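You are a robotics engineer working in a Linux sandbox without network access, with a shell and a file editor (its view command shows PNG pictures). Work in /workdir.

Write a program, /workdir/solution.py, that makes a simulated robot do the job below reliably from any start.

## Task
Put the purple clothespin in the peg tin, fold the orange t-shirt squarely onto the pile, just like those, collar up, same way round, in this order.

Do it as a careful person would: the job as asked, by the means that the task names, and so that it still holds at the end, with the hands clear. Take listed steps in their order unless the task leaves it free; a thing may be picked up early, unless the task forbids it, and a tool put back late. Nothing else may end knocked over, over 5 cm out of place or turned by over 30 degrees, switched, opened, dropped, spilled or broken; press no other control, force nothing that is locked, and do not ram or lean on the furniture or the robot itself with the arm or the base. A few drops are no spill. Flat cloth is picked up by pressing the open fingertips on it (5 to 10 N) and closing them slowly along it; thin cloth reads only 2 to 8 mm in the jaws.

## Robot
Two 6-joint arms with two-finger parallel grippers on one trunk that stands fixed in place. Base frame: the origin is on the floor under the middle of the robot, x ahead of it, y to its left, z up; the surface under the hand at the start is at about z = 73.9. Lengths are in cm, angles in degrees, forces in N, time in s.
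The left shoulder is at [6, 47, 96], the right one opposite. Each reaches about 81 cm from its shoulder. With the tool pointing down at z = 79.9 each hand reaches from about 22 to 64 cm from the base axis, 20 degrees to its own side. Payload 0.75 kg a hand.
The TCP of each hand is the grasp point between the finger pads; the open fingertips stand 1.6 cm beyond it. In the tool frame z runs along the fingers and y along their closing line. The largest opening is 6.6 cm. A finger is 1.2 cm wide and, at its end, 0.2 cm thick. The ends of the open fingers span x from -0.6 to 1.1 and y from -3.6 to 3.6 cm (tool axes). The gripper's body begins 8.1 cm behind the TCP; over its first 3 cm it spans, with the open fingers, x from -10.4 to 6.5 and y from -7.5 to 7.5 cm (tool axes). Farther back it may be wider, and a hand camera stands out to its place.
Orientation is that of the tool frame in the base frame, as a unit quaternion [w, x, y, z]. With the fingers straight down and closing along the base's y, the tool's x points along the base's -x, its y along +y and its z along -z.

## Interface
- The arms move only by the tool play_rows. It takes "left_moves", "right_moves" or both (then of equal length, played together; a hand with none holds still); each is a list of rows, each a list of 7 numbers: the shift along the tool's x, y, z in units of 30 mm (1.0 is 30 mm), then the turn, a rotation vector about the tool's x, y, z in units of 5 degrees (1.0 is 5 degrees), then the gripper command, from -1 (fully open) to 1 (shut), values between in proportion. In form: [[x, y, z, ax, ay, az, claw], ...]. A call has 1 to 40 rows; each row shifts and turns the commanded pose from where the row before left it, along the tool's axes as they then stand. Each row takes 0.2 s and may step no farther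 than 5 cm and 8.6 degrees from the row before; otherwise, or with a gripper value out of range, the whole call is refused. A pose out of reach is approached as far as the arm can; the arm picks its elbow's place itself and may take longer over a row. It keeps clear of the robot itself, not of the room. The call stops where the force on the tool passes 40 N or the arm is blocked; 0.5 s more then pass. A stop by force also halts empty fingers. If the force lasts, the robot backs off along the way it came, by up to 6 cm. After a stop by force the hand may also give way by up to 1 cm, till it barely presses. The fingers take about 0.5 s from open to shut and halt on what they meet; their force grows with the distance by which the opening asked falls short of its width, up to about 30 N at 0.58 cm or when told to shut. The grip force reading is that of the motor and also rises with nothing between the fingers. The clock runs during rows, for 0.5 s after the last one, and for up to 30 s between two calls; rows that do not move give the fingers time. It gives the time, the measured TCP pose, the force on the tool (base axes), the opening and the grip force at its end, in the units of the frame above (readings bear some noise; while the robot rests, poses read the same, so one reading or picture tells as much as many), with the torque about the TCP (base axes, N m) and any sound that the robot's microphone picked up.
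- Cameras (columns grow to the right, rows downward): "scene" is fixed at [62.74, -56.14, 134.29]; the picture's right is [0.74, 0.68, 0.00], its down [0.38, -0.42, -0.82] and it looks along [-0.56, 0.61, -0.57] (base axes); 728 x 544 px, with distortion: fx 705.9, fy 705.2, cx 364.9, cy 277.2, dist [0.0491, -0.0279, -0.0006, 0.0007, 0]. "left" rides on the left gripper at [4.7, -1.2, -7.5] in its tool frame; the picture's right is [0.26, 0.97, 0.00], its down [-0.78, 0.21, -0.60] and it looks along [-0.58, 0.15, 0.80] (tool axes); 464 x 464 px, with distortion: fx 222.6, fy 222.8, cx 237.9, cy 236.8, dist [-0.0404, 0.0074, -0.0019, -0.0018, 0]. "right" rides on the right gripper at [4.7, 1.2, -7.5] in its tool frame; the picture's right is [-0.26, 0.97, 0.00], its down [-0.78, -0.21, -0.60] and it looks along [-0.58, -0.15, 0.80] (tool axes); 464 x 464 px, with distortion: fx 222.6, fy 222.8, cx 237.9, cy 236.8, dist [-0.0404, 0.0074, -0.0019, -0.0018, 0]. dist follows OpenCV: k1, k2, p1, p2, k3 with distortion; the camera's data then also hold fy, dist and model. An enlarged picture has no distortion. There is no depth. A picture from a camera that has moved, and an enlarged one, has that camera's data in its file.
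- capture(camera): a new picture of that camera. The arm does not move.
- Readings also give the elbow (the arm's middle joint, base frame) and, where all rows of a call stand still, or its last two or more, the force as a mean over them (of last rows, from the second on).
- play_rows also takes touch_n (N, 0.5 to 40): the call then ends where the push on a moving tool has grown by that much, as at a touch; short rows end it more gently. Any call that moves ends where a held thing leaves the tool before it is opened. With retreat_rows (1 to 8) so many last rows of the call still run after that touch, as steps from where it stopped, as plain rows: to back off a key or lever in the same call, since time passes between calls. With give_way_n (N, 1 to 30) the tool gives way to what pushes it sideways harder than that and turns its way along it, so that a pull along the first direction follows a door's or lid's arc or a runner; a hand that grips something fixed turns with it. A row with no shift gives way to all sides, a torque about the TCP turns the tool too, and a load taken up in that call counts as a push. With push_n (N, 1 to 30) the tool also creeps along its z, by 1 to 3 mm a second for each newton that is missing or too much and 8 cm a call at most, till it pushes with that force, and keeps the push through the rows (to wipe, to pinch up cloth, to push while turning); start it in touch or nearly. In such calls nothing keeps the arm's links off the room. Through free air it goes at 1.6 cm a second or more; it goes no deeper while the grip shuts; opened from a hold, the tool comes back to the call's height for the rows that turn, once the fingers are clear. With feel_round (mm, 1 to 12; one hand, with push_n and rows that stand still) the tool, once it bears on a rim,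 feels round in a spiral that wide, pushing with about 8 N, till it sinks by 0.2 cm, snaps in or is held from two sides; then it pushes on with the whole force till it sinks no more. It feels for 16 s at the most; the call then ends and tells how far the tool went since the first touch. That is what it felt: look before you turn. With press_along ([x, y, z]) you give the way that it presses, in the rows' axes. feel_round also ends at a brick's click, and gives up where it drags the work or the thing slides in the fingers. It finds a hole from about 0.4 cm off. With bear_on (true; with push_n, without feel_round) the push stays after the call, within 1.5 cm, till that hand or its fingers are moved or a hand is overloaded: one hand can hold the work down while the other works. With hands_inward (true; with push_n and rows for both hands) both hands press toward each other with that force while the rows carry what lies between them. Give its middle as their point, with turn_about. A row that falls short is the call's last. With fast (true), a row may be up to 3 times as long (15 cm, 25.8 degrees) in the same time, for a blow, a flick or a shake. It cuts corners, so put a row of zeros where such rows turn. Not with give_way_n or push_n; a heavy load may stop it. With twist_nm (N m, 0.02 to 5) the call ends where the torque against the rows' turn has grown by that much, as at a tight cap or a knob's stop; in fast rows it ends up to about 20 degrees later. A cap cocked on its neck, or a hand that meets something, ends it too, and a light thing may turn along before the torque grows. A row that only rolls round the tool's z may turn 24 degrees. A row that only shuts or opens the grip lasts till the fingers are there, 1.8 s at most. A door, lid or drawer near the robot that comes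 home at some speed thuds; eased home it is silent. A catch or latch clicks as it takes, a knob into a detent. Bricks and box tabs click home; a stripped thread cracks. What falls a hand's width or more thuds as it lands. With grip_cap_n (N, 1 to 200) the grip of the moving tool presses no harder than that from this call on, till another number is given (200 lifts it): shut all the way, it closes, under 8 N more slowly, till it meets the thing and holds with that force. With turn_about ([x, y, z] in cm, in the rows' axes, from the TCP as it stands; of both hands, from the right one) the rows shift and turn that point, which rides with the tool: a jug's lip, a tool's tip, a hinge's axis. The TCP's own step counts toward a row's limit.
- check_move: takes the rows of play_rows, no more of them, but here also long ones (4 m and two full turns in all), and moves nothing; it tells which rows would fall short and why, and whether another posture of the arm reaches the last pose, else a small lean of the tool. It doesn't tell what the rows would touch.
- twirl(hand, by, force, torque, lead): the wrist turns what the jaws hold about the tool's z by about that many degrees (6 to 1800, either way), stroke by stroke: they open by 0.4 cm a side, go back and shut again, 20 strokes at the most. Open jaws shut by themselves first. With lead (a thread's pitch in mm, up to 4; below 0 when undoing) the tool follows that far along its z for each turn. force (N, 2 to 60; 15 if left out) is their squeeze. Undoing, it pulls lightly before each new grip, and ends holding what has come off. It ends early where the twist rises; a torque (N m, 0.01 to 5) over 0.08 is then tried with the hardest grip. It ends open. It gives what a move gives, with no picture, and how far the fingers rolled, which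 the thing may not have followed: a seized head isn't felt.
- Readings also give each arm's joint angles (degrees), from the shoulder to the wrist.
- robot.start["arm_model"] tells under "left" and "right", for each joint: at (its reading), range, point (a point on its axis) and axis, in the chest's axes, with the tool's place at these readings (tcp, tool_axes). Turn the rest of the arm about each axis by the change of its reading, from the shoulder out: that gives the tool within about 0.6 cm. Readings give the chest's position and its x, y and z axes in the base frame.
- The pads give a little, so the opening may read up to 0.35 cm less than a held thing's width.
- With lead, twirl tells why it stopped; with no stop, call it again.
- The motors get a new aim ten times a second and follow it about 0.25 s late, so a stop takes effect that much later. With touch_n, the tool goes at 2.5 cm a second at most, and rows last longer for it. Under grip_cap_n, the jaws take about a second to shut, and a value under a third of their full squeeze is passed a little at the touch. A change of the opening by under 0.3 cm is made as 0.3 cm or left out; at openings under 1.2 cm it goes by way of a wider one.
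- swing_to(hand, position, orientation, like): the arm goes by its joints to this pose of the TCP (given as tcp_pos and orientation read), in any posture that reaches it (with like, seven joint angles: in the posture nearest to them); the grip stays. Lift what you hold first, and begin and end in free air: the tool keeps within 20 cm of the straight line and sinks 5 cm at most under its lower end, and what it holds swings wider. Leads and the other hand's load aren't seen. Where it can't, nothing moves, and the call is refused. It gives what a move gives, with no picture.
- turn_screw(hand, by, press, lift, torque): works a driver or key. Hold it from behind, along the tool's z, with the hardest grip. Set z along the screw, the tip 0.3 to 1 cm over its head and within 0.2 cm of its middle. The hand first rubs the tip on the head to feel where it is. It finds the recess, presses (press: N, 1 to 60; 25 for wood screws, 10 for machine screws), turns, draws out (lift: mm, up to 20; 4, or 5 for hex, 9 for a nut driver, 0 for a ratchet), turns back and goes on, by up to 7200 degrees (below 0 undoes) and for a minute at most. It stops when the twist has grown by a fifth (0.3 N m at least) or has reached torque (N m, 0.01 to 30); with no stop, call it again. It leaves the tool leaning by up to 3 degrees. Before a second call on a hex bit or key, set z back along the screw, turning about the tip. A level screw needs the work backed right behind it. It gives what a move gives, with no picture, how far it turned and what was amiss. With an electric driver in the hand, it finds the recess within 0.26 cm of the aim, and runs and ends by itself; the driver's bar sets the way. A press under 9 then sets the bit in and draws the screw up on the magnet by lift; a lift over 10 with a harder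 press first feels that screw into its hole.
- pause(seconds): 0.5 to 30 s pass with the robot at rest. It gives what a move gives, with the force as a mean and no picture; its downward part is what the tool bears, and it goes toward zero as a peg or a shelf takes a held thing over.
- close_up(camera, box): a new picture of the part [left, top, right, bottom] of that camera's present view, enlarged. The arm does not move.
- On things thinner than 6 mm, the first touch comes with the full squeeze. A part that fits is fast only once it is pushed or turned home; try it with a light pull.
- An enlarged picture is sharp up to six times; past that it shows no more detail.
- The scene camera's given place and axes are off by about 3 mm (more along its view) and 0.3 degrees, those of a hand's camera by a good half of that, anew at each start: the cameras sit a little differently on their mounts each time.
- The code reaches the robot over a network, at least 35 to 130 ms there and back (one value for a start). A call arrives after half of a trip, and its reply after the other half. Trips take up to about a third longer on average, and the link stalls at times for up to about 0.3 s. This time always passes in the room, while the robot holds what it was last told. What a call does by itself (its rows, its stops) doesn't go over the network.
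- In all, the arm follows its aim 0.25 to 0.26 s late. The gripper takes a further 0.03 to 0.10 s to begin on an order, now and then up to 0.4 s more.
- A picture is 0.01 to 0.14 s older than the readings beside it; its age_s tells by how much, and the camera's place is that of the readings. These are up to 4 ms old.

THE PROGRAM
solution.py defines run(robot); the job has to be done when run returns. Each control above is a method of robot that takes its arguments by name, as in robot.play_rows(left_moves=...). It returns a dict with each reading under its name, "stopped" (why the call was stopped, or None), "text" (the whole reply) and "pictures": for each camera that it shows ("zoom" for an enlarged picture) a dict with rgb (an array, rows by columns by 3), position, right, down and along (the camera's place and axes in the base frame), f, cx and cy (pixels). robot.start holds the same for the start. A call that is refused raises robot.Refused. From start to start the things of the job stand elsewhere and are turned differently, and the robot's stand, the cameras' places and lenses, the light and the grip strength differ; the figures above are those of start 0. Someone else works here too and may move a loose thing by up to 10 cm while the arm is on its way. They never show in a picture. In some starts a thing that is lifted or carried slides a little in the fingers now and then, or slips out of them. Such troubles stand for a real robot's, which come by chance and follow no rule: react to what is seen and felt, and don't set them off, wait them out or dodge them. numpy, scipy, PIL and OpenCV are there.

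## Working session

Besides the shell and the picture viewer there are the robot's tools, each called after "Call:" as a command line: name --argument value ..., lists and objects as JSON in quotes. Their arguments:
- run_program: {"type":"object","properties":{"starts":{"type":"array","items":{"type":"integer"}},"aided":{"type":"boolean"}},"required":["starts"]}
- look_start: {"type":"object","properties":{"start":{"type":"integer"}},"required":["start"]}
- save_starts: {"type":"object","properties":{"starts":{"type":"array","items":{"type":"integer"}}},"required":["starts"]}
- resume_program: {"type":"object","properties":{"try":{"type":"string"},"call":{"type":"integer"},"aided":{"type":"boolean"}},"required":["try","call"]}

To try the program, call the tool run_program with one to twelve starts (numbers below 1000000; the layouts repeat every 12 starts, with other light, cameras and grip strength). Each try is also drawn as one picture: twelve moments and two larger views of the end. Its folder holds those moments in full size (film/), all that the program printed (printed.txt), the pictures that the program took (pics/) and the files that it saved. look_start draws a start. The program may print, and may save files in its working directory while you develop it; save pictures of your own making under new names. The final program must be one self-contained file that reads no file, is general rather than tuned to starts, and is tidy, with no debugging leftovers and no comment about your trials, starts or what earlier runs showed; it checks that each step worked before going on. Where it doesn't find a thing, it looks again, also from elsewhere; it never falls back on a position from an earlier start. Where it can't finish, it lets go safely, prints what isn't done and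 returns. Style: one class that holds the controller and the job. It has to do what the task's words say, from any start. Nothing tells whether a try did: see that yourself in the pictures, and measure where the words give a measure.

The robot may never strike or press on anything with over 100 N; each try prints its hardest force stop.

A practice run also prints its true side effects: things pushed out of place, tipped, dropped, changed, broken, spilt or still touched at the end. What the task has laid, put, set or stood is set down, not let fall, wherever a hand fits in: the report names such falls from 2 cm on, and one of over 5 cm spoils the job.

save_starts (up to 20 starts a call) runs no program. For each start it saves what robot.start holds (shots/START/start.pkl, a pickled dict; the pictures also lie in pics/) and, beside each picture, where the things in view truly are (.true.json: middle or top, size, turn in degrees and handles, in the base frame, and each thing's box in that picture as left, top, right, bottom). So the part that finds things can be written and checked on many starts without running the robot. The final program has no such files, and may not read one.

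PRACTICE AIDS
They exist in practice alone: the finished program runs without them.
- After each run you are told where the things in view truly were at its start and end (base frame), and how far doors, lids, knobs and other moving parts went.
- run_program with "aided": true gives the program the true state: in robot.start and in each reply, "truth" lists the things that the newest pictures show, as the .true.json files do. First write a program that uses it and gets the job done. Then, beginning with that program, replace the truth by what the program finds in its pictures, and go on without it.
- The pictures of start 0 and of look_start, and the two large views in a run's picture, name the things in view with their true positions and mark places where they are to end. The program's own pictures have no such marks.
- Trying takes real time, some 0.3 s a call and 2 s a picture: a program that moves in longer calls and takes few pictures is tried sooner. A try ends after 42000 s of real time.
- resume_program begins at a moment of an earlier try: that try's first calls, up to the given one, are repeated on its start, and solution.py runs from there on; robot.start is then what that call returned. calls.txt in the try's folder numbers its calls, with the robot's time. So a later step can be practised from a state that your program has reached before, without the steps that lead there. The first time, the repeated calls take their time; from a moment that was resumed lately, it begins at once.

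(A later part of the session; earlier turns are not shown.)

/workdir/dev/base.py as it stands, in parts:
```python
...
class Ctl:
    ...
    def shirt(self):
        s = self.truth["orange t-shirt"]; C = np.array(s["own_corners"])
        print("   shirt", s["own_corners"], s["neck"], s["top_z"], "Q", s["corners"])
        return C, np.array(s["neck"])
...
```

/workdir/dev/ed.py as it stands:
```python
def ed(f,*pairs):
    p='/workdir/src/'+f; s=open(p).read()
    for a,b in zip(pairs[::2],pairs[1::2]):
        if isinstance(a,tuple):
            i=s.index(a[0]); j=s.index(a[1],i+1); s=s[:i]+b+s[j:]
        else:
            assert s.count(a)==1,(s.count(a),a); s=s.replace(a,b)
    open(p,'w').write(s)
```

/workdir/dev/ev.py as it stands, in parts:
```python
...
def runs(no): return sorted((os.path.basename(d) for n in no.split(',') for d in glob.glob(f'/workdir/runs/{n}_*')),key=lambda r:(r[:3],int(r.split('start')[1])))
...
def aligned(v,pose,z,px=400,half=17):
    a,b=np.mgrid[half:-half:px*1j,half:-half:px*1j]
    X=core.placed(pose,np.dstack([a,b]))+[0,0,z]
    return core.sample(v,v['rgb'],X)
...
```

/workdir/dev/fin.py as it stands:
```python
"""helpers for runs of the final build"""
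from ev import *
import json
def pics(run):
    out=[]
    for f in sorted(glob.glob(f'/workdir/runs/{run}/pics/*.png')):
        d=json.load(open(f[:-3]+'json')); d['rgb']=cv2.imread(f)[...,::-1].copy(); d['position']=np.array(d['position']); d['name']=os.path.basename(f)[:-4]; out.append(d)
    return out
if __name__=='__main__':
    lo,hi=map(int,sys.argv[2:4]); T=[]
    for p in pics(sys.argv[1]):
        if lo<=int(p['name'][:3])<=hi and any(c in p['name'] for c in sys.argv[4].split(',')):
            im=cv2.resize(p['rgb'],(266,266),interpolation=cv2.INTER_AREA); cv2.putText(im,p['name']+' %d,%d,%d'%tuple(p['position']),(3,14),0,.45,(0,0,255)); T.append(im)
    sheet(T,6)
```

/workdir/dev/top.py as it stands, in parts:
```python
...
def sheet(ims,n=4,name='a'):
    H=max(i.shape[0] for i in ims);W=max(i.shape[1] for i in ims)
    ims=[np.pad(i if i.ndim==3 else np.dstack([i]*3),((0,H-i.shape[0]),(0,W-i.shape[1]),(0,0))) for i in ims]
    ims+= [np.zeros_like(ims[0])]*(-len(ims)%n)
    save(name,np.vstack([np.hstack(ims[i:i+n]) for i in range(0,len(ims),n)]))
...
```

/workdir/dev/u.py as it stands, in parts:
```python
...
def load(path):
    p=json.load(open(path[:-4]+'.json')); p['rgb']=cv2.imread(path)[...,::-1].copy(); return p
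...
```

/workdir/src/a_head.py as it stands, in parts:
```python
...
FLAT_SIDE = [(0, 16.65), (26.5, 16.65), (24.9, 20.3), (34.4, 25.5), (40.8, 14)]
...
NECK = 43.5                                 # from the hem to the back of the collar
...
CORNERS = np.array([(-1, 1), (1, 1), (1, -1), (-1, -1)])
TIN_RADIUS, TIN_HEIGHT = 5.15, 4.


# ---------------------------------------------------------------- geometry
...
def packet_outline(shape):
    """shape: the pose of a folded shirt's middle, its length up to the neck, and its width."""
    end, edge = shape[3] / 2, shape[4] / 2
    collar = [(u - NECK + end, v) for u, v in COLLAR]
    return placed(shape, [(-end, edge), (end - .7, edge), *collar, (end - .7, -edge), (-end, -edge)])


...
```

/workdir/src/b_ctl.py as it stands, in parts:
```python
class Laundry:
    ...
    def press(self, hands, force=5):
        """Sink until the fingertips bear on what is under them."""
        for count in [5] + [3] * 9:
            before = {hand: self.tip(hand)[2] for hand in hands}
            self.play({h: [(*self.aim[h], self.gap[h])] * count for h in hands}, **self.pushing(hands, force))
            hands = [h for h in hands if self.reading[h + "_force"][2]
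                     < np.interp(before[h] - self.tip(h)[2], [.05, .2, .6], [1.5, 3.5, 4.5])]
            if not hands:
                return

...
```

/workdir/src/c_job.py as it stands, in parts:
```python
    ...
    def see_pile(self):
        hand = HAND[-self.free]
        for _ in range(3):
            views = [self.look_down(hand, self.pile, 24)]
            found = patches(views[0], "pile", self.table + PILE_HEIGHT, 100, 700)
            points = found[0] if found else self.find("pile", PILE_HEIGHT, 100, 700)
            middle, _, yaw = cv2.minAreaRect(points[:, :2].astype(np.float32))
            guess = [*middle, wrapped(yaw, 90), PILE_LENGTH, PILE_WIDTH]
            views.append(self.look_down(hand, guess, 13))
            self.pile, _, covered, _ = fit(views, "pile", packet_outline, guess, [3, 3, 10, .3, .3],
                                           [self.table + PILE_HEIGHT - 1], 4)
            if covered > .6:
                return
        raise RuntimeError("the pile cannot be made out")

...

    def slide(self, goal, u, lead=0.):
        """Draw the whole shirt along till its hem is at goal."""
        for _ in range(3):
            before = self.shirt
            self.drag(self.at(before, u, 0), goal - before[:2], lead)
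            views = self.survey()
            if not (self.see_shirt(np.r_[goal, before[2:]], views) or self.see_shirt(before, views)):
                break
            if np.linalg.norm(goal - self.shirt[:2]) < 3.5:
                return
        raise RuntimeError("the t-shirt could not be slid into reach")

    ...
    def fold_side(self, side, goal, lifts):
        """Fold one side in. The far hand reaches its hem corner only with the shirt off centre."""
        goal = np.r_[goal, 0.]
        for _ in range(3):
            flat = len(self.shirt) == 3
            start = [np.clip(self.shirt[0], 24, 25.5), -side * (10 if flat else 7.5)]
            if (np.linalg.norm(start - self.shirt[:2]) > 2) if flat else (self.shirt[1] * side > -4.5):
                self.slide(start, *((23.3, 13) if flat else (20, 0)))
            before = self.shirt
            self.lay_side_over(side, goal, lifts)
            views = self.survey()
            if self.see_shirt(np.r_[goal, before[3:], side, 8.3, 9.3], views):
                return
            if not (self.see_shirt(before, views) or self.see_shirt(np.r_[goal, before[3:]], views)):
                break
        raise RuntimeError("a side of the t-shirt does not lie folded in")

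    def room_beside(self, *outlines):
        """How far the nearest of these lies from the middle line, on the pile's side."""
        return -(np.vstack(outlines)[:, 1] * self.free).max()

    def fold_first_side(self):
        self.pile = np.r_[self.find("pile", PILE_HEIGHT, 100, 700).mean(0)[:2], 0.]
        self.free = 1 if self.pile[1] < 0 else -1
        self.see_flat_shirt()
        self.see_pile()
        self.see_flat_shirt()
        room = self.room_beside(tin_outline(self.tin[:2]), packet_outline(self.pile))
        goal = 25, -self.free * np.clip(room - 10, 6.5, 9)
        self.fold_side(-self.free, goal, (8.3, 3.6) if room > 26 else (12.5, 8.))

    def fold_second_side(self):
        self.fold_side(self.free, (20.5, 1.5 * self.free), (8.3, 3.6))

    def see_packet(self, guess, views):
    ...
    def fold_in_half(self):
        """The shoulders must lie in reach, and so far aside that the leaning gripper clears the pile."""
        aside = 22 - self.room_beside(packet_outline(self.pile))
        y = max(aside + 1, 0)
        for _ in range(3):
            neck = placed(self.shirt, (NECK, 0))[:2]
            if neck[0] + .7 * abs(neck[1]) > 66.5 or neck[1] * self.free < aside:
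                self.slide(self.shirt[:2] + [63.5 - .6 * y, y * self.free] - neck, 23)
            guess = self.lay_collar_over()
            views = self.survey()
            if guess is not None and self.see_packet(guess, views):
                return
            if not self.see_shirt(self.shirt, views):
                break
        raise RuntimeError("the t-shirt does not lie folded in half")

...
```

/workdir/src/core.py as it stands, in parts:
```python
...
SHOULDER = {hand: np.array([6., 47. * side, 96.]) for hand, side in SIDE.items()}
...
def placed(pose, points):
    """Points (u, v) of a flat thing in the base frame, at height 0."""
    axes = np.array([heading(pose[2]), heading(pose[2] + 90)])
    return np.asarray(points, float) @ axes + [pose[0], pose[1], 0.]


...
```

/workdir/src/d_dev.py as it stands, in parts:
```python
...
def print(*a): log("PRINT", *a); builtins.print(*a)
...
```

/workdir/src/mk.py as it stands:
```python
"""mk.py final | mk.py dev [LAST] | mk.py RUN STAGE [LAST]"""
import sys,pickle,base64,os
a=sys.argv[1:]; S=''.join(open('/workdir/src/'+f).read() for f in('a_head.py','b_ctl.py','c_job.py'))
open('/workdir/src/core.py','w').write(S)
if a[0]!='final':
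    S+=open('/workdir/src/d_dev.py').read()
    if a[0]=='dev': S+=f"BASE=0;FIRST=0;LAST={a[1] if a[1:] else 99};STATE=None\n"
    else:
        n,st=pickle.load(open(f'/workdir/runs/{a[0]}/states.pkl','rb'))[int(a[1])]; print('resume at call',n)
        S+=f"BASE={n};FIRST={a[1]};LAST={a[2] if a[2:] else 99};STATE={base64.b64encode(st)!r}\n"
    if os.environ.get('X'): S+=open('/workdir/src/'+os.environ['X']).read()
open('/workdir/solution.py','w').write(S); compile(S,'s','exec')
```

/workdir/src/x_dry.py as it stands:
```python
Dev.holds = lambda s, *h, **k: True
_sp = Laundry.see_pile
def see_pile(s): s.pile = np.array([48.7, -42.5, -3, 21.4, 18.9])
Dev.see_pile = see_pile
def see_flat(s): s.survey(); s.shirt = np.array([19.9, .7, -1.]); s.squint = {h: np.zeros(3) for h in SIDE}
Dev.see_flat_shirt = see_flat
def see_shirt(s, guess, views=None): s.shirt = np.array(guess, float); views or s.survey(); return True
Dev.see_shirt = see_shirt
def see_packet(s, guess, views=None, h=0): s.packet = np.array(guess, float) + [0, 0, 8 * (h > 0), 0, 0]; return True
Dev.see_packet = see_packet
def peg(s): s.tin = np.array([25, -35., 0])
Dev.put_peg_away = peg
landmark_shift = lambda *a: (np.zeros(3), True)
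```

View /workdir/pics/a.png

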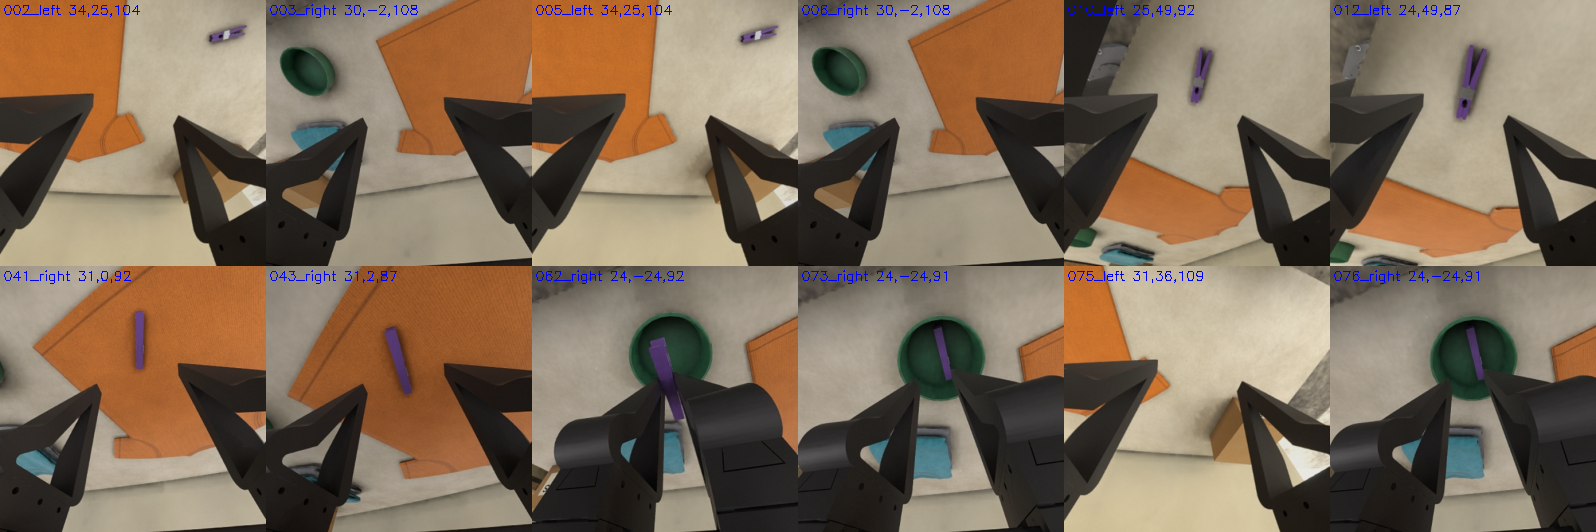

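```bash
cd /workdir/dev && python3 - <<'EOF'
from fin import *
T=[]
for r in ('062_start298424','060_start216104'):
    n=0
    for p in pics(r):
        if 'right' in p['name'] and 4<int(p['name'][:3])<104 and n<5:
            im=aligned(p,(36,-5,0),73.6,320,22); cv2.putText(im,r[9:]+' '+p['name'],(3,14),0,.5,(0,0,255)); T.append(im); n+=1
sheet(T,5)
EOF
sed -n 10,62p ../runs/062_start298424/calls.txt | awk '{printf "%s:%s%s ",$1,$2,($4=="capture"?"c":"")}'; echo; for d in ../runs/056_*; do n=${d##*start}; echo "L$((n%12))" $(awk '/^STAGE/{s=$2} s==0' $d/log.txt | grep "TRUE orange" | sed 's/.*mid //; s/ own.*//' | sed -n '1p;$p') $(awk '/pass_peg_on/{p=1} /park<pass/{exit} p&&/TRUE purple/{printf "%s %s | ", $6, $7}' $d/log.txt) $(grep -m1 "STAGE 1" $d/log.txt | cut -d' ' -f5-7) ease $(grep -c ease_off $d/log.txt); done | sort -V
```

```text
10:6.8 11:6.9c 12:7.7 13:8.4 14:10.0 15:11.2 16:12.3 17:13.5 18:14.7 19:15.8 20:17.0 21:18.1 22:19.3 23:20.5 24:21.2 25:22.0 26:25.4 27:26.6 28:29.5 29:30.9 30:31.6 31:33.0 32:34.2 33:36.9 34:39.9 35:39.9c 36:41.1 37:41.2c 38:42.5 39:44.0 40:45.2 41:46.4 42:47.1 43:47.9 44:48.7 45:49.4 46:50.2 47:50.9 48:51.7 49:52.5 50:56.0 51:57.2 52:59.4 53:59.4c 54:60.2 55:61.0 56:62.4 57:64.0 58:65.1 59:66.3 60:67.6 61:68.8 62:68.8c 
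L0 [44.4, 4.2, 73.5] [44.3, 4.0, 73.5] 81.1] -178.0 | 75.0] -178.0 | 74.0] -177.0 | 74.1] -168.0 | 61 table 73.16 ease 9
L1 [46.8, -11.1, 74.5] [46.7, -11.1, 74.5] 81.7] 179.0 | 76.1] 179.0 | 75.5] 179.0 | 75.2] 179.0 | 61 table 74.55 ease 11
L2 [47.2, -10.3, 75.0] [47.1, -10.4, 75.0] 81.9] 178.0 | 76.2] 178.0 | 75.4] 178.0 | 75.6] 177.0 | 75.7] 177.0 | 58 table 75.16 ease 13
L3 [48.1, 8.2, 75.1] [47.9, 8.0, 75.1] 82.1] 1.0 | 76.6] 1.0 | 76.2] 1.0 | 75.7] 1.0 | 75.7] 0.0 | 55 table 74.89 ease 11
L4 [44.5, -4.1, 73.5] [44.3, -4.3, 73.5] 80.2] 3.0 | 74.8] 3.0 | 74.0] 3.0 | 74.1] 2.0 | 60 table 73.22 ease 12
L5 [49.7, 8.4, 74.6] [49.4, 8.1, 74.6] 81.4] 2.0 | 75.9] 2.0 | 75.4] 2.0 | 75.3] 2.0 | 59 table 74.6 ease 11
L6 [45.9, 3.0, 74.2] [45.8, 2.9, 74.2] 81.5] -180.0 | 75.8] -180.0 | 75.3] -180.0 | 74.8] -180.0 | 59 table 74.48 ease 12
L7 [43.0, 0.4, 74.9] [42.9, 0.3, 74.9] 82.3] -177.0 | 76.3] -177.0 | 75.7] -177.0 | 75.6] -177.0 | 60 table 75.09 ease 12
L8 [50.4, 11.2, 74.9] [50.1, 10.9, 74.9] 81.5] 2.0 | 75.9] 1.0 | 75.4] 0.0 | 75.3] 12.0 | 75.3] 12.0 | 57 table 74.79 ease 10
L9 [43.0, -3.7, 73.6] [42.9, -3.8, 73.6] 81.0] -178.0 | 75.4] -178.0 | 74.7] -178.0 | 74.3] -178.0 | 61 table 73.66 ease 12
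L10 [49.9, 0.9, 74.5] [49.7, 0.8, 74.5] 81.6] -1.0 | 76.1] -1.0 | 75.0] -1.0 | 75.2] -1.0 | 58 table 74.56 ease 12
L11 [50.6, -12.0, 74.5] [50.5, -12.1, 74.5] 82.3] 178.0 | 75.6] 178.0 | 75.2] 178.0 | 75.1] 178.0 | 59 table 74.55 ease 14
```

View /workdir/pics/a.png

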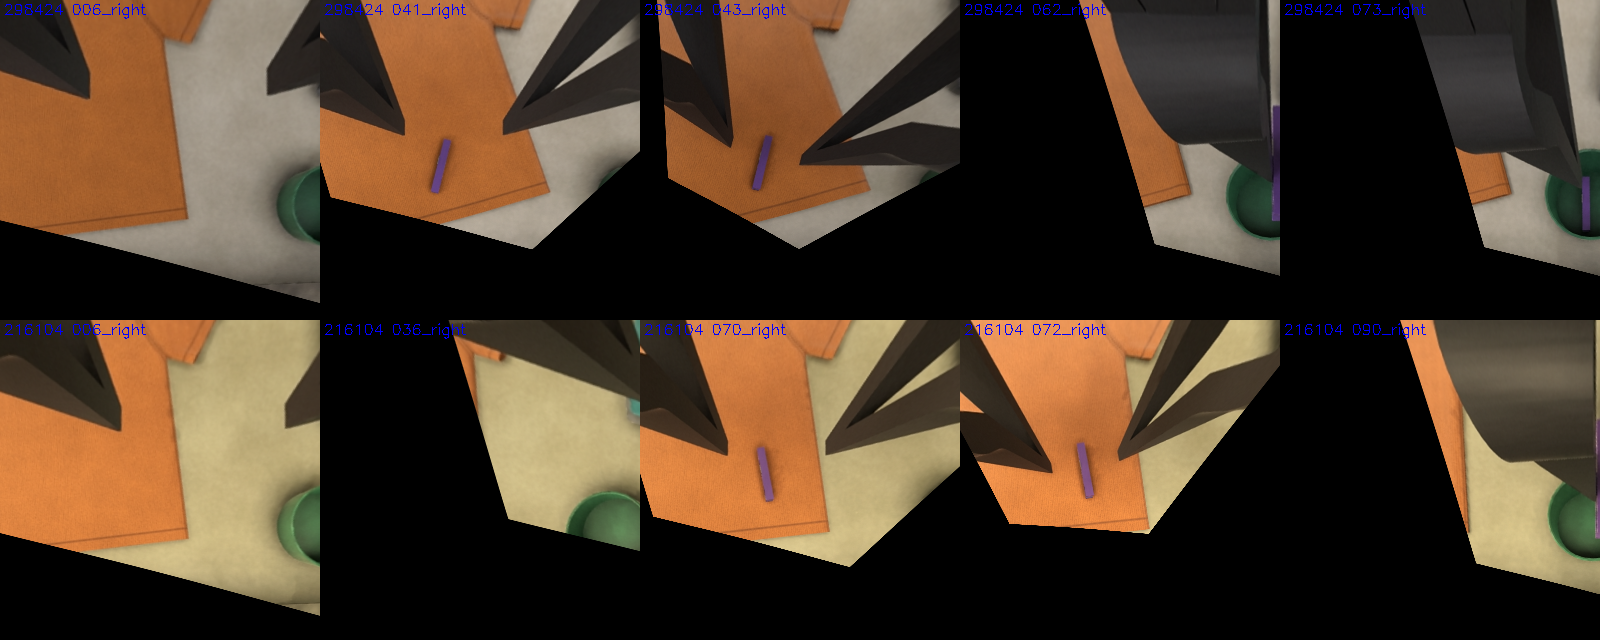

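```bash
cd /workdir/dev && python3 - <<'EOF'
import glob,re,collections
C=collections.Counter()
for f in sorted(glob.glob('/workdir/runs/05[156]_*/log.txt')):
    seq=[];s=0
    for l in open(f):
        if l.startswith('STAGE'): s=l.split()[1]
        if not l[:1].isdigit(): continue
        if l.split()[1].startswith('press<'): seq.append(l)
        elif seq:
            C[len(seq)]+=1
            if len(seq)>4:
                n=int(f.split('start')[1].split('/')[0])
                print('L',n%12,f[14:17],'s',s,seq[0].split()[1],[ [(h,float(z),int(F)) for h,z,F in re.findall(r'\| (\w) \[[^\]]*?([\d.]+) ?\] d=.*?F=\[[^\]]*?(-?\d+)\]',l)][-1] for l in seq])
            seq=[]
print(sorted(C.items()))
EOF
sed -n 10,66p ../runs/060_start216104/calls.txt | awk '{printf "%s:%s%s ",$1,$2,($4=="capture"?"c":"")}'; python3 fin.py 060_start216104 7 72 left
```

```text
L 8 051 s 0 press<pick_peg [('l', 76.0, 1), ('l', 75.6, 2), ('l', 75.3, 1), ('l', 75.0, 1), ('l', 74.7, 1), ('l', 74.5, 11)]
L 5 051 s 0 press<pick_peg [('l', 76.0, 1), ('l', 75.6, 1), ('l', 75.3, 1), ('l', 74.9, 1), ('l', 74.7, 1), ('l', 74.3, 1), ('l', 74.1, 1), ('l', 73.7, 4), ('l', 73.7, 8)]
L 11 051 s 6 press<drag [('r', 80.3, 1), ('r', 79.6, 1), ('r', 78.9, 1), ('r', 78.4, 4), ('r', 78.3, 6)]
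L 11 051 s 6 press<drag [('r', 80.6, 2), ('r', 79.8, 2), ('r', 79.1, 2), ('r', 78.4, 3), ('r', 78.3, 6)]
L 0 051 s 0 press<pick_peg [('l', 76.1, 1), ('l', 75.7, 1), ('l', 75.4, 1), ('l', 75.1, 1), ('l', 74.8, 1), ('l', 74.8, 10)]
L 1 051 s 0 press<pick_peg [('l', 75.5, 1), ('l', 74.8, 1), ('l', 74.2, 1), ('l', 73.6, 2), ('l', 73.4, 16)]
L 1 051 s 0 press<set_peg_down [('r', 75.5, 1), ('r', 75.2, 1), ('r', 75.0, 1), ('r', 74.7, 2), ('r', 74.4, 0), ('r', 74.1, 2), ('r', 73.9, 1), ('r', 73.7, 9)]
L 3 051 s 0 press<pick_peg [('l', 75.8, 1), ('l', 75.3, 2), ('l', 74.8, 0), ('l', 74.3, 1), ('l', 74.1, 11)]
L 7 051 s 0 press<set_peg_down [('r', 76.7, 2), ('r', 76.3, 1), ('r', 76.1, 0), ('r', 75.6, 0), ('r', 75.5, 3)]
L 1 055 s 0 press<set_peg_down [('r', 76.6, 1), ('r', 76.3, 1), ('r', 76.1, 2), ('r', 75.7, 2), ('r', 75.4, 1), ('r', 75.1, 1), ('r', 75.0, 9)]
L 9 055 s 0 press<pick_peg [('l', 75.4, 2), ('l', 74.8, 1), ('l', 74.1, 1), ('l', 73.4, 3), ('l', 73.4, 6)]
L 7 055 s 0 press<set_peg_down [('r', 77.3, 2), ('r', 77.0, 0), ('r', 76.6, 1), ('r', 76.4, 4), ('r', 76.3, 4)]
L 5 055 s 0 press<pick_peg [('l', 75.9, 2), ('l', 75.6, 0), ('l', 75.2, 2), ('l', 74.9, 1), ('l', 74.6, 0), ('l', 74.3, 1), ('l', 74.0, 1), ('l', 73.8, 8)]
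L 10 055 s 5 press<scoop [('r', 85.8, 1), ('r', 85.5, 2), ('r', 85.2, 0), ('r', 82.3, 0), ('r', 81.7, 0), ('r', 80.7, 0), ('r', 80.3, 0), ('r', 79.7, 0), ('r', 79.5, 1), ('r', 79.1, 2)]
L 8 055 s 0 press<pick_peg [('l', 76.2, 2), ('l', 75.8, 1), ('l', 75.6, 2), ('l', 75.3, 1), ('l', 75.0, 0), ('l', 74.7, 4)]
L 8 055 s 1 press<pinch [('r', 80.8, 2), ('l', 78.6, 1), ('l', 77.9, 1), ('l', 77.0, 1), ('l', 75.8, 1), ('l', 75.3, 4), ('l', 75.3, 7)]
L 8 055 s 1 press<pinch [('r', 83.0, 1), ('r', 81.8, 1), ('r', 80.8, 2), ('r', 79.9, 2), ('r', 79.0, 2), ('r', 78.2, 3), ('r', 77.3, 2), ('r', 76.5, 3), ('r', 76.5, 8)]
L 0 055 s 0 press<pick_peg [('l', 76.1, 0), ('l', 75.9, 2), ('l', 75.5, 1), ('l', 75.3, 1), ('l', 74.9, 1), ('l', 74.6, 1), ('l', 74.4, 8)]
L 6 055 s 0 press<set_peg_down [('r', 76.3, 1), ('r', 75.9, 1), ('r', 75.7, 4), ('r', 75.5, 4), ('r', 75.4, 3)]
L 6 055 s 6 press<drag [('r', 81.0, 1), ('r', 80.3, 0), ('r', 79.6, 1), ('r', 79.0, 2), ('r', 78.9, 4)]
L 2 055 s 6 press<drag [('r', 81.9, 1), ('r', 81.0, 1), ('r', 80.3, 1), ('r', 79.7, 4), ('r', 79.6, 5)]
L 4 055 s 0 press<pick_peg [('l', 75.6, 1), ('l', 74.9, 1), ('l', 74.2, 1), ('l', 73.7, 1), ('l', 73.3, 10)]
L 4 055 s 6 press<drag [('r', 79.8, 0), ('r', 79.1, 2), ('r', 78.4, 2), ('r', 78.0, 3), ('r', 77.6, 3), ('r', 77.4, 3), ('r', 77.1, 4), ('r', 76.9, 4)]
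L 0 056 s 0 press<pick_peg [('l', 75.9, 2), ('l', 75.6, 1), ('l', 75.3, 2), ('l', 75.0, 1), ('l', 74.7, 1), ('l', 74.4, 0), ('l', 74.1, 1), ('l', 73.8, 2), ('l', 73.7, 11)]
L 9 056 s 0 press<pick_peg [('l', 75.4, 1), ('l', 74.8, 0), ('l', 74.1, 1), ('l', 73.4, 4), ('l', 73.4, 7)]
L 1 056 s 0 press<set_peg_down [('r', 76.7, 0), ('r', 76.5, 1), ('r', 76.2, 2), ('r', 75.9, 1), ('r', 75.6, 1), ('r', 75.4, 1), ('r', 75.1, 2), ('r', 75.0, 6)]
L 8 056 s 0 press<pick_peg [('l', 76.0, 1), ('l', 75.7, 1), ('l', 75.4, 2), ('l', 75.1, 1), ('l', 74.8, 0), ('l', 74.7, 12)]
L 5 056 s 0 press<pick_peg [('l', 75.9, 1), ('l', 75.6, 1), ('l', 75.3, 1), ('l', 74.9, 0), ('l', 74.7, 1), ('l', 74.5, 13)]
L 6 056 s 0 press<set_peg_down [('r', 76.3, 0), ('r', 76.0, 2), ('r', 75.8, 3), ('r', 75.7, 2), ('r', 75.5, 2), ('r', 75.3, 2), ('r', 75.2, 8)]
L 6 056 s 6 press<drag [('r', 81.2, 2), ('r', 80.4, 0), ('r', 79.8, 1), ('r', 79.2, 3), ('r', 79.0, 6)]
L 4 056 s 0 press<pick_peg [('l', 75.5, 1), ('l', 74.8, 1), ('l', 74.2, 1), ('l', 73.6, 1), ('l', 73.3, 10)]
L 7 056 s 0 press<set_peg_down [('r', 77.3, 1), ('r', 77.0, 1), ('r', 76.6, 1), ('r', 76.4, 3), ('r', 76.2, 3)]
L 7 056 s 6 press<drag [('r', 81.7, 0), ('r', 81.1, 1), ('r', 80.4, 1), ('r', 79.9, 2), ('r', 79.7, 5)]
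[(1, 30), (2, 158), (3, 141), (4, 53), (5, 16), (6, 5), (7, 4), (8, 4), (9, 3), (10, 1)]
10:7.1 11:7.2c 12:8.6 13:9.4 14:11.1 15:12.3 16:13.6 17:14.8 18:16.0 19:17.3 20:18.5 21:19.8 22:21.0 23:22.2 24:23.0 25:23.9 26:27.5 27:28.7 28:30.4 29:30.5c 30:30.7c 31:30.8c 32:32.5 33:32.6c 34:33.9 35:34.0c 36:34.9 37:35.7 38:37.4 39:38.6 40:39.8 41:41.1 42:42.3 43:43.5 44:44.8 45:46.0 46:47.3 47:48.5 48:49.4 49:50.2 50:53.9 51:55.1 52:58.1 53:59.6 54:60.4 55:61.8 56:63.0 57:65.9 58:68.9 59:69.0c 60:70.3 61:70.4c 62:71.3 63:72.9 64:74.2 65:75.4 66:76.2 
```

View /workdir/pics/a.png

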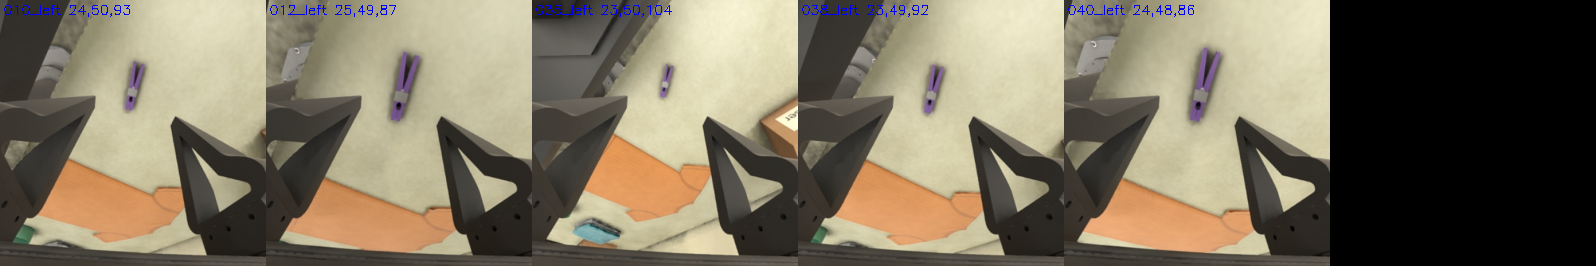

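```bash
cd /workdir/dev && cat > x44.py <<'EOF'
"""x44.py RUNNO: the strip after the second fold and the shoulder pinch"""
from st import *
rows=[]
for r in runs(sys.argv[1]):
    S=pickle.load(open(f'/workdir/runs/{r}/states.pkl','rb'))
    if 3 not in S: continue
    sh=pickle.loads(S[3][1])['shirt']; nk=core.placed(sh,(43.5,0)); s=0; P={}; n=0; sl=0
    for l in open(f'/workdir/runs/{r}/log.txt'):
        if l.startswith('STAGE'): s=l.split()[1]
        if s=='3' and l[:1].isdigit(): n+=1; sl+=l.split()[1].startswith('drag')
        if s=='3' and 'press<pinch' in l:
            for h,p,lean in re.findall(r'\| (\w) \[([^\]]*)\] d=.*? l=(\d+)',l):
                p=np.array(p.split(),float); P[h]=f"{h} x {p[0]:.1f} dist {np.linalg.norm((p-core.SHOULDER['left' if h=='l' else 'right'])[:2]):.1f} lean {lean}"
    rows.append((int(r.split('start')[1])%12,f"{r[:3]} {sh[:3]} w {sh[4:6]}{sh[7:9]} neck {nk[:2]} crit {nk[0]+.7*abs(nk[1]):.1f} | {P.get('l')} | {P.get('r')} | calls {n} slides {sl}"))
for k,t in sorted(rows): print('L%d'%k,t)
EOF
python3 x44.py 055,056
```

```text
L0 055 [18.3  1.7 -1.7] w [7.7 8.7][8.9 9.3] neck [61.7  0.4] crit 62.0 | l x 62.0 dist 68.0 lean 33 | r x 60.8 dist 67.9 lean 33 | calls 24 slides 0
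L0 056 [19.2  0.9  0.3] w [7.8 8.3][9.4 8.7] neck [62.7  1.1] crit 63.4 | l x 62.4 dist 68.2 lean 33 | r x 62.0 dist 69.5 lean 39 | calls 23 slides 0
L1 055 [20.3  0.3  2.6] w [7.6 9.6][9.3 8.6] neck [63.7  2.3] crit 65.3 | l x 62.8 dist 68.1 lean 34 | r x 63.6 dist 70.4 lean 41 | calls 24 slides 0
L1 056 [19.8  0.5  1.2] w [7.3 9.4][8.3 8.9] neck [63.3  1.4] crit 64.2 | l x 63.1 dist 68.8 lean 34 | r x 63.2 dist 69.7 lean 37 | calls 24 slides 0
L2 055 [18.9  1.1  0.4] w [8.9 8.9][8.8 8.8] neck [62.4  1.4] crit 63.4 | l x 62.2 dist 67.7 lean 33 | r x 61.7 dist 69.1 lean 33 | calls 23 slides 0
L2 056 [19.4  1.  -0.2] w [7.6 8.9][8.8 8.4] neck [62.9  0.9] crit 63.5 | l x 62.6 dist 68.2 lean 33 | r x 61.8 dist 69.5 lean 34 | calls 24 slides 0
L3 055 [18.9  2.1 -3.3] w [9.3 8.5][8.5 8.6] neck [62.3 -0.4] crit 62.6 | l x 62.2 dist 69.0 lean 34 | r x 61.1 dist 68.1 lean 33 | calls 24 slides 0
L3 056 [18.5  2.3 -1.4] w [7.6 8.7][7.8 9.6] neck [62.   1.2] crit 62.9 | l x 60.7 dist 66.5 lean 33 | r x 60.3 dist 68.1 lean 33 | calls 24 slides 0
L4 055 [18.8  1.6 -1.2] w [8.8 8. ][8.5 9.5] neck [62.3  0.7] crit 62.8 | l x 61.8 dist 67.5 lean 33 | r x 61.4 dist 68.8 lean 33 | calls 23 slides 0
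L4 056 [18.5  1.4 -2.1] w [8.  7.8][8.4 9.3] neck [61.9 -0.2] crit 62.1 | l x 62.1 dist 68.5 lean 34 | r x 61.2 dist 68.3 lean 33 | calls 23 slides 0
L5 055 [19.4  2.5 -2.1] w [8.1 8.7][8.3 8.9] neck [62.9  1. ] crit 63.6 | l x 61.4 dist 67.6 lean 33 | r x 60.5 dist 67.8 lean 33 | calls 25 slides 0
L5 056 [19.9  0.9  0.6] w [7.  9.7][9. 9.] neck [63.4  1.4] crit 64.4 | l x 61.8 dist 67.4 lean 33 | r x 61.7 dist 69.0 lean 36 | calls 28 slides 0
L6 055 [19.4  0.7  0. ] w [8.7 7.3][9.1 9.3] neck [62.9  0.7] crit 63.4 | l x 62.2 dist 68.0 lean 33 | r x 63.4 dist 70.5 lean 38 | calls 24 slides 0
L6 056 [18.6  1.2 -2.3] w [8.6 8.6][8.7 8.9] neck [62.1 -0.5] crit 62.4 | l x 61.7 dist 68.5 lean 34 | r x 61.8 dist 68.0 lean 33 | calls 24 slides 0
L7 055 [18.5  0.4  0. ] w [8.8 8. ][8.4 8.7] neck [62.   0.4] crit 62.3 | l x 62.4 dist 68.7 lean 33 | r x 62.0 dist 68.9 lean 33 | calls 23 slides 0
L7 056 [19.   0.3  0.3] w [7.9 8.8][9.1 8.4] neck [62.5  0.6] crit 62.9 | l x 63.1 dist 69.1 lean 34 | r x 62.5 dist 69.6 lean 36 | calls 23 slides 0
L8 056 [19.6  0.3  2.1] w [9.  9.2][9.6 8.3] neck [63.1  1.9] crit 64.4 | l x 62.6 dist 68.2 lean 33 | r x 63.0 dist 69.9 lean 39 | calls 24 slides 0
L9 055 [19.3  1.6 -1.1] w [7.7 8.9][6.6 9.4] neck [62.8  0.8] crit 63.4 | l x 62.1 dist 67.6 lean 33 | r x 62.4 dist 69.7 lean 37 | calls 67 slides 0
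L9 056 [20.5  0.6 -1.1] w [8.6 9.7][9.2 8.6] neck [64.  -0.2] crit 64.1 | l x 63.0 dist 69.6 lean 41 | r x 63.0 dist 68.8 lean 34 | calls 23 slides 0
L10 055 [20.5 -1.6  2.7] w [8.  8.1][10.  9.] neck [63.9  0.4] crit 64.2 | l x 63.4 dist 69.3 lean 35 | r x 64.8 dist 71.5 lean 45 | calls 23 slides 0
L10 056 [19.9 -1.7  1.4] w [7.5 7.9][9.3 9.1] neck [63.4 -0.7] crit 63.9 | l x 63.2 dist 69.5 lean 35 | r x 64.0 dist 70.3 lean 39 | calls 24 slides 0
L11 055 [19.5  2.6 -3.3] w [8.4 8.3][8.5 7.9] neck [62.9  0.1] crit 63.0 | l x 63.1 dist 69.7 lean 39 | r x 61.5 dist 68.1 lean 33 | calls 24 slides 0
L11 056 [19.6  1.6 -2.2] w [8.4 8.4][8.1 9. ] neck [63.1 -0.1] crit 63.2 | l x 62.4 dist 68.6 lean 36 | r x 61.6 dist 68.7 lean 33 | calls 23 slides 0
```

```bash
cd /workdir/dev && cp ../solution.py final_062.py && python3 - <<'EOF'
from ed import ed
ed('b_ctl.py','for count in [5] + [3] * 9:','for count in [5] + [3] * 3 + [6] * 9:')
ed('a_head.py','''TIN_RADIUS, TIN_HEIGHT = 5.15, 4.
''','''TIN_RADIUS, TIN_HEIGHT = 5.15, 4.
LEANING_ROOM = 22.                          # what a gripper at a shoulder takes up beside the neck
''')
ed('c_job.py',
'''        goal = np.r_[goal, 0.]
        for _ in range(3):
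            flat = len(self.shirt) == 3
            start = [np.clip(self.shirt[0], 24, 25.5), -side * (10 if flat else 7.5)]
            if (np.linalg.norm(start - self.shirt[:2]) > 2) if flat else (self.shirt[1] * side > -4.5):
                self.slide(start, *((23.3, 13) if flat else (20, 0)))
''','''        for _ in range(3):
            flat = len(self.shirt) == 3
            corner = placed(self.shirt, np.multiply(FLAT_SIDE[0], side))[:2]
            shift = [np.clip(corner[0], 24, 26), side * (6.7 if flat else 9.2)] - corner
            if (np.linalg.norm(shift) > 2) if flat else (shift[1] * side < -3):
                self.slide(shift, *((23.3, 13) if flat else (20, 0)))
''',
'''    def slide(self, goal, u, lead=0.):
        """Draw the whole shirt along till its hem is at goal."""
''','''    def slide(self, shift, u, lead=0.):
        """Draw the whole shirt along by shift."""
        goal = self.shirt[:2] + shift
''',
'''        goal = 25, -self.free * np.clip(room - 10, 6.5, 9)
''','''        goal = np.array([25, -self.free * np.clip(room - 10, 6.5, 9), 0])
''',
'''        self.fold_side(self.free, (20.5, 1.5 * self.free), (8.3, 3.6))
''','''        neck = np.clip(LEANING_ROOM + 2 - self.room_beside(packet_outline(self.pile)), 1, 7)
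        hem = 1.1 + .4 * neck
        goal = np.array([19.4, self.free * hem, self.free * np.degrees((neck - hem) / NECK)])
        self.fold_side(self.free, goal, (8.3, 3.6))
''',
'''        aside = 22 - self.room_beside(packet_outline(self.pile))
        y = max(aside + 1, 0)
        for _ in range(3):
            neck = placed(self.shirt, (NECK, 0))[:2]
            if neck[0] + .7 * abs(neck[1]) > 66.5 or neck[1] * self.free < aside:
                self.slide(self.shirt[:2] + [63.5 - .6 * y, y * self.free] - neck, 23)
''','''        aside = LEANING_ROOM - self.room_beside(packet_outline(self.pile))
        for farthest in (65.3, 63.5, 63.5):
            neck = placed(self.shirt, (NECK, 0))[:2]
            if neck[0] + .7 * abs(neck[1]) > farthest or neck[1] * self.free < aside:
                y = self.free * max(np.clip(neck[1] * self.free, -3, 3), aside + 1)
                self.slide([farthest - 2 - .7 * abs(y), y] - neck, 21)
''')
EOF
cd /workdir && grep -n "slide(" src/c_job.py && X=x_dry.py python3 src/mk.py dev && python3 dev/fake.py 7 | tail -5; grep -c . /tmp/log.txt; grep "STAGE\|PRINT" /tmp/log.txt | cut -c1-100; python3 src/mk.py dev
```

```text
54:    def slide(self, shift, u, lead=0.):
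166:                self.slide(shift, *((23.3, 13) if flat else (20, 0)))
252:                self.slide([farthest - 2 - .7 * abs(y), y] - neck, 21)
Stopped because the t-shirt does not lie folded on the pile. Not done: making it smooth and square there
120
STAGE 0 peg call 0 table 73.9 squint w=0
STAGE 1 fold_first_side call 0 table 73.9 squint w=0
STAGE 2 fold_second_side call 36 table 73.9 squint [0. 0. 0.] [0. 0. 0.] w=0
STAGE 3 fold_in_half call 53 table 73.9 squint [0. 0. 0.] [0. 0. 0.] w=1
STAGE 4 turn_packet call 73 table 73.9 squint [0. 0. 0.] [0. 0. 0.] w=1
STAGE 5 stack_packet call 88 table 73.9 squint [0. 0. 0.] [0. 0. 0.] w=1
STAGE 6 square_up call 100 table 73.9 squint [0. 0. 0.] [0. 0. 0.] w=1
PRINT Stopped because the t-shirt does not lie folded on the pile. Not done: making it smooth and sq
```

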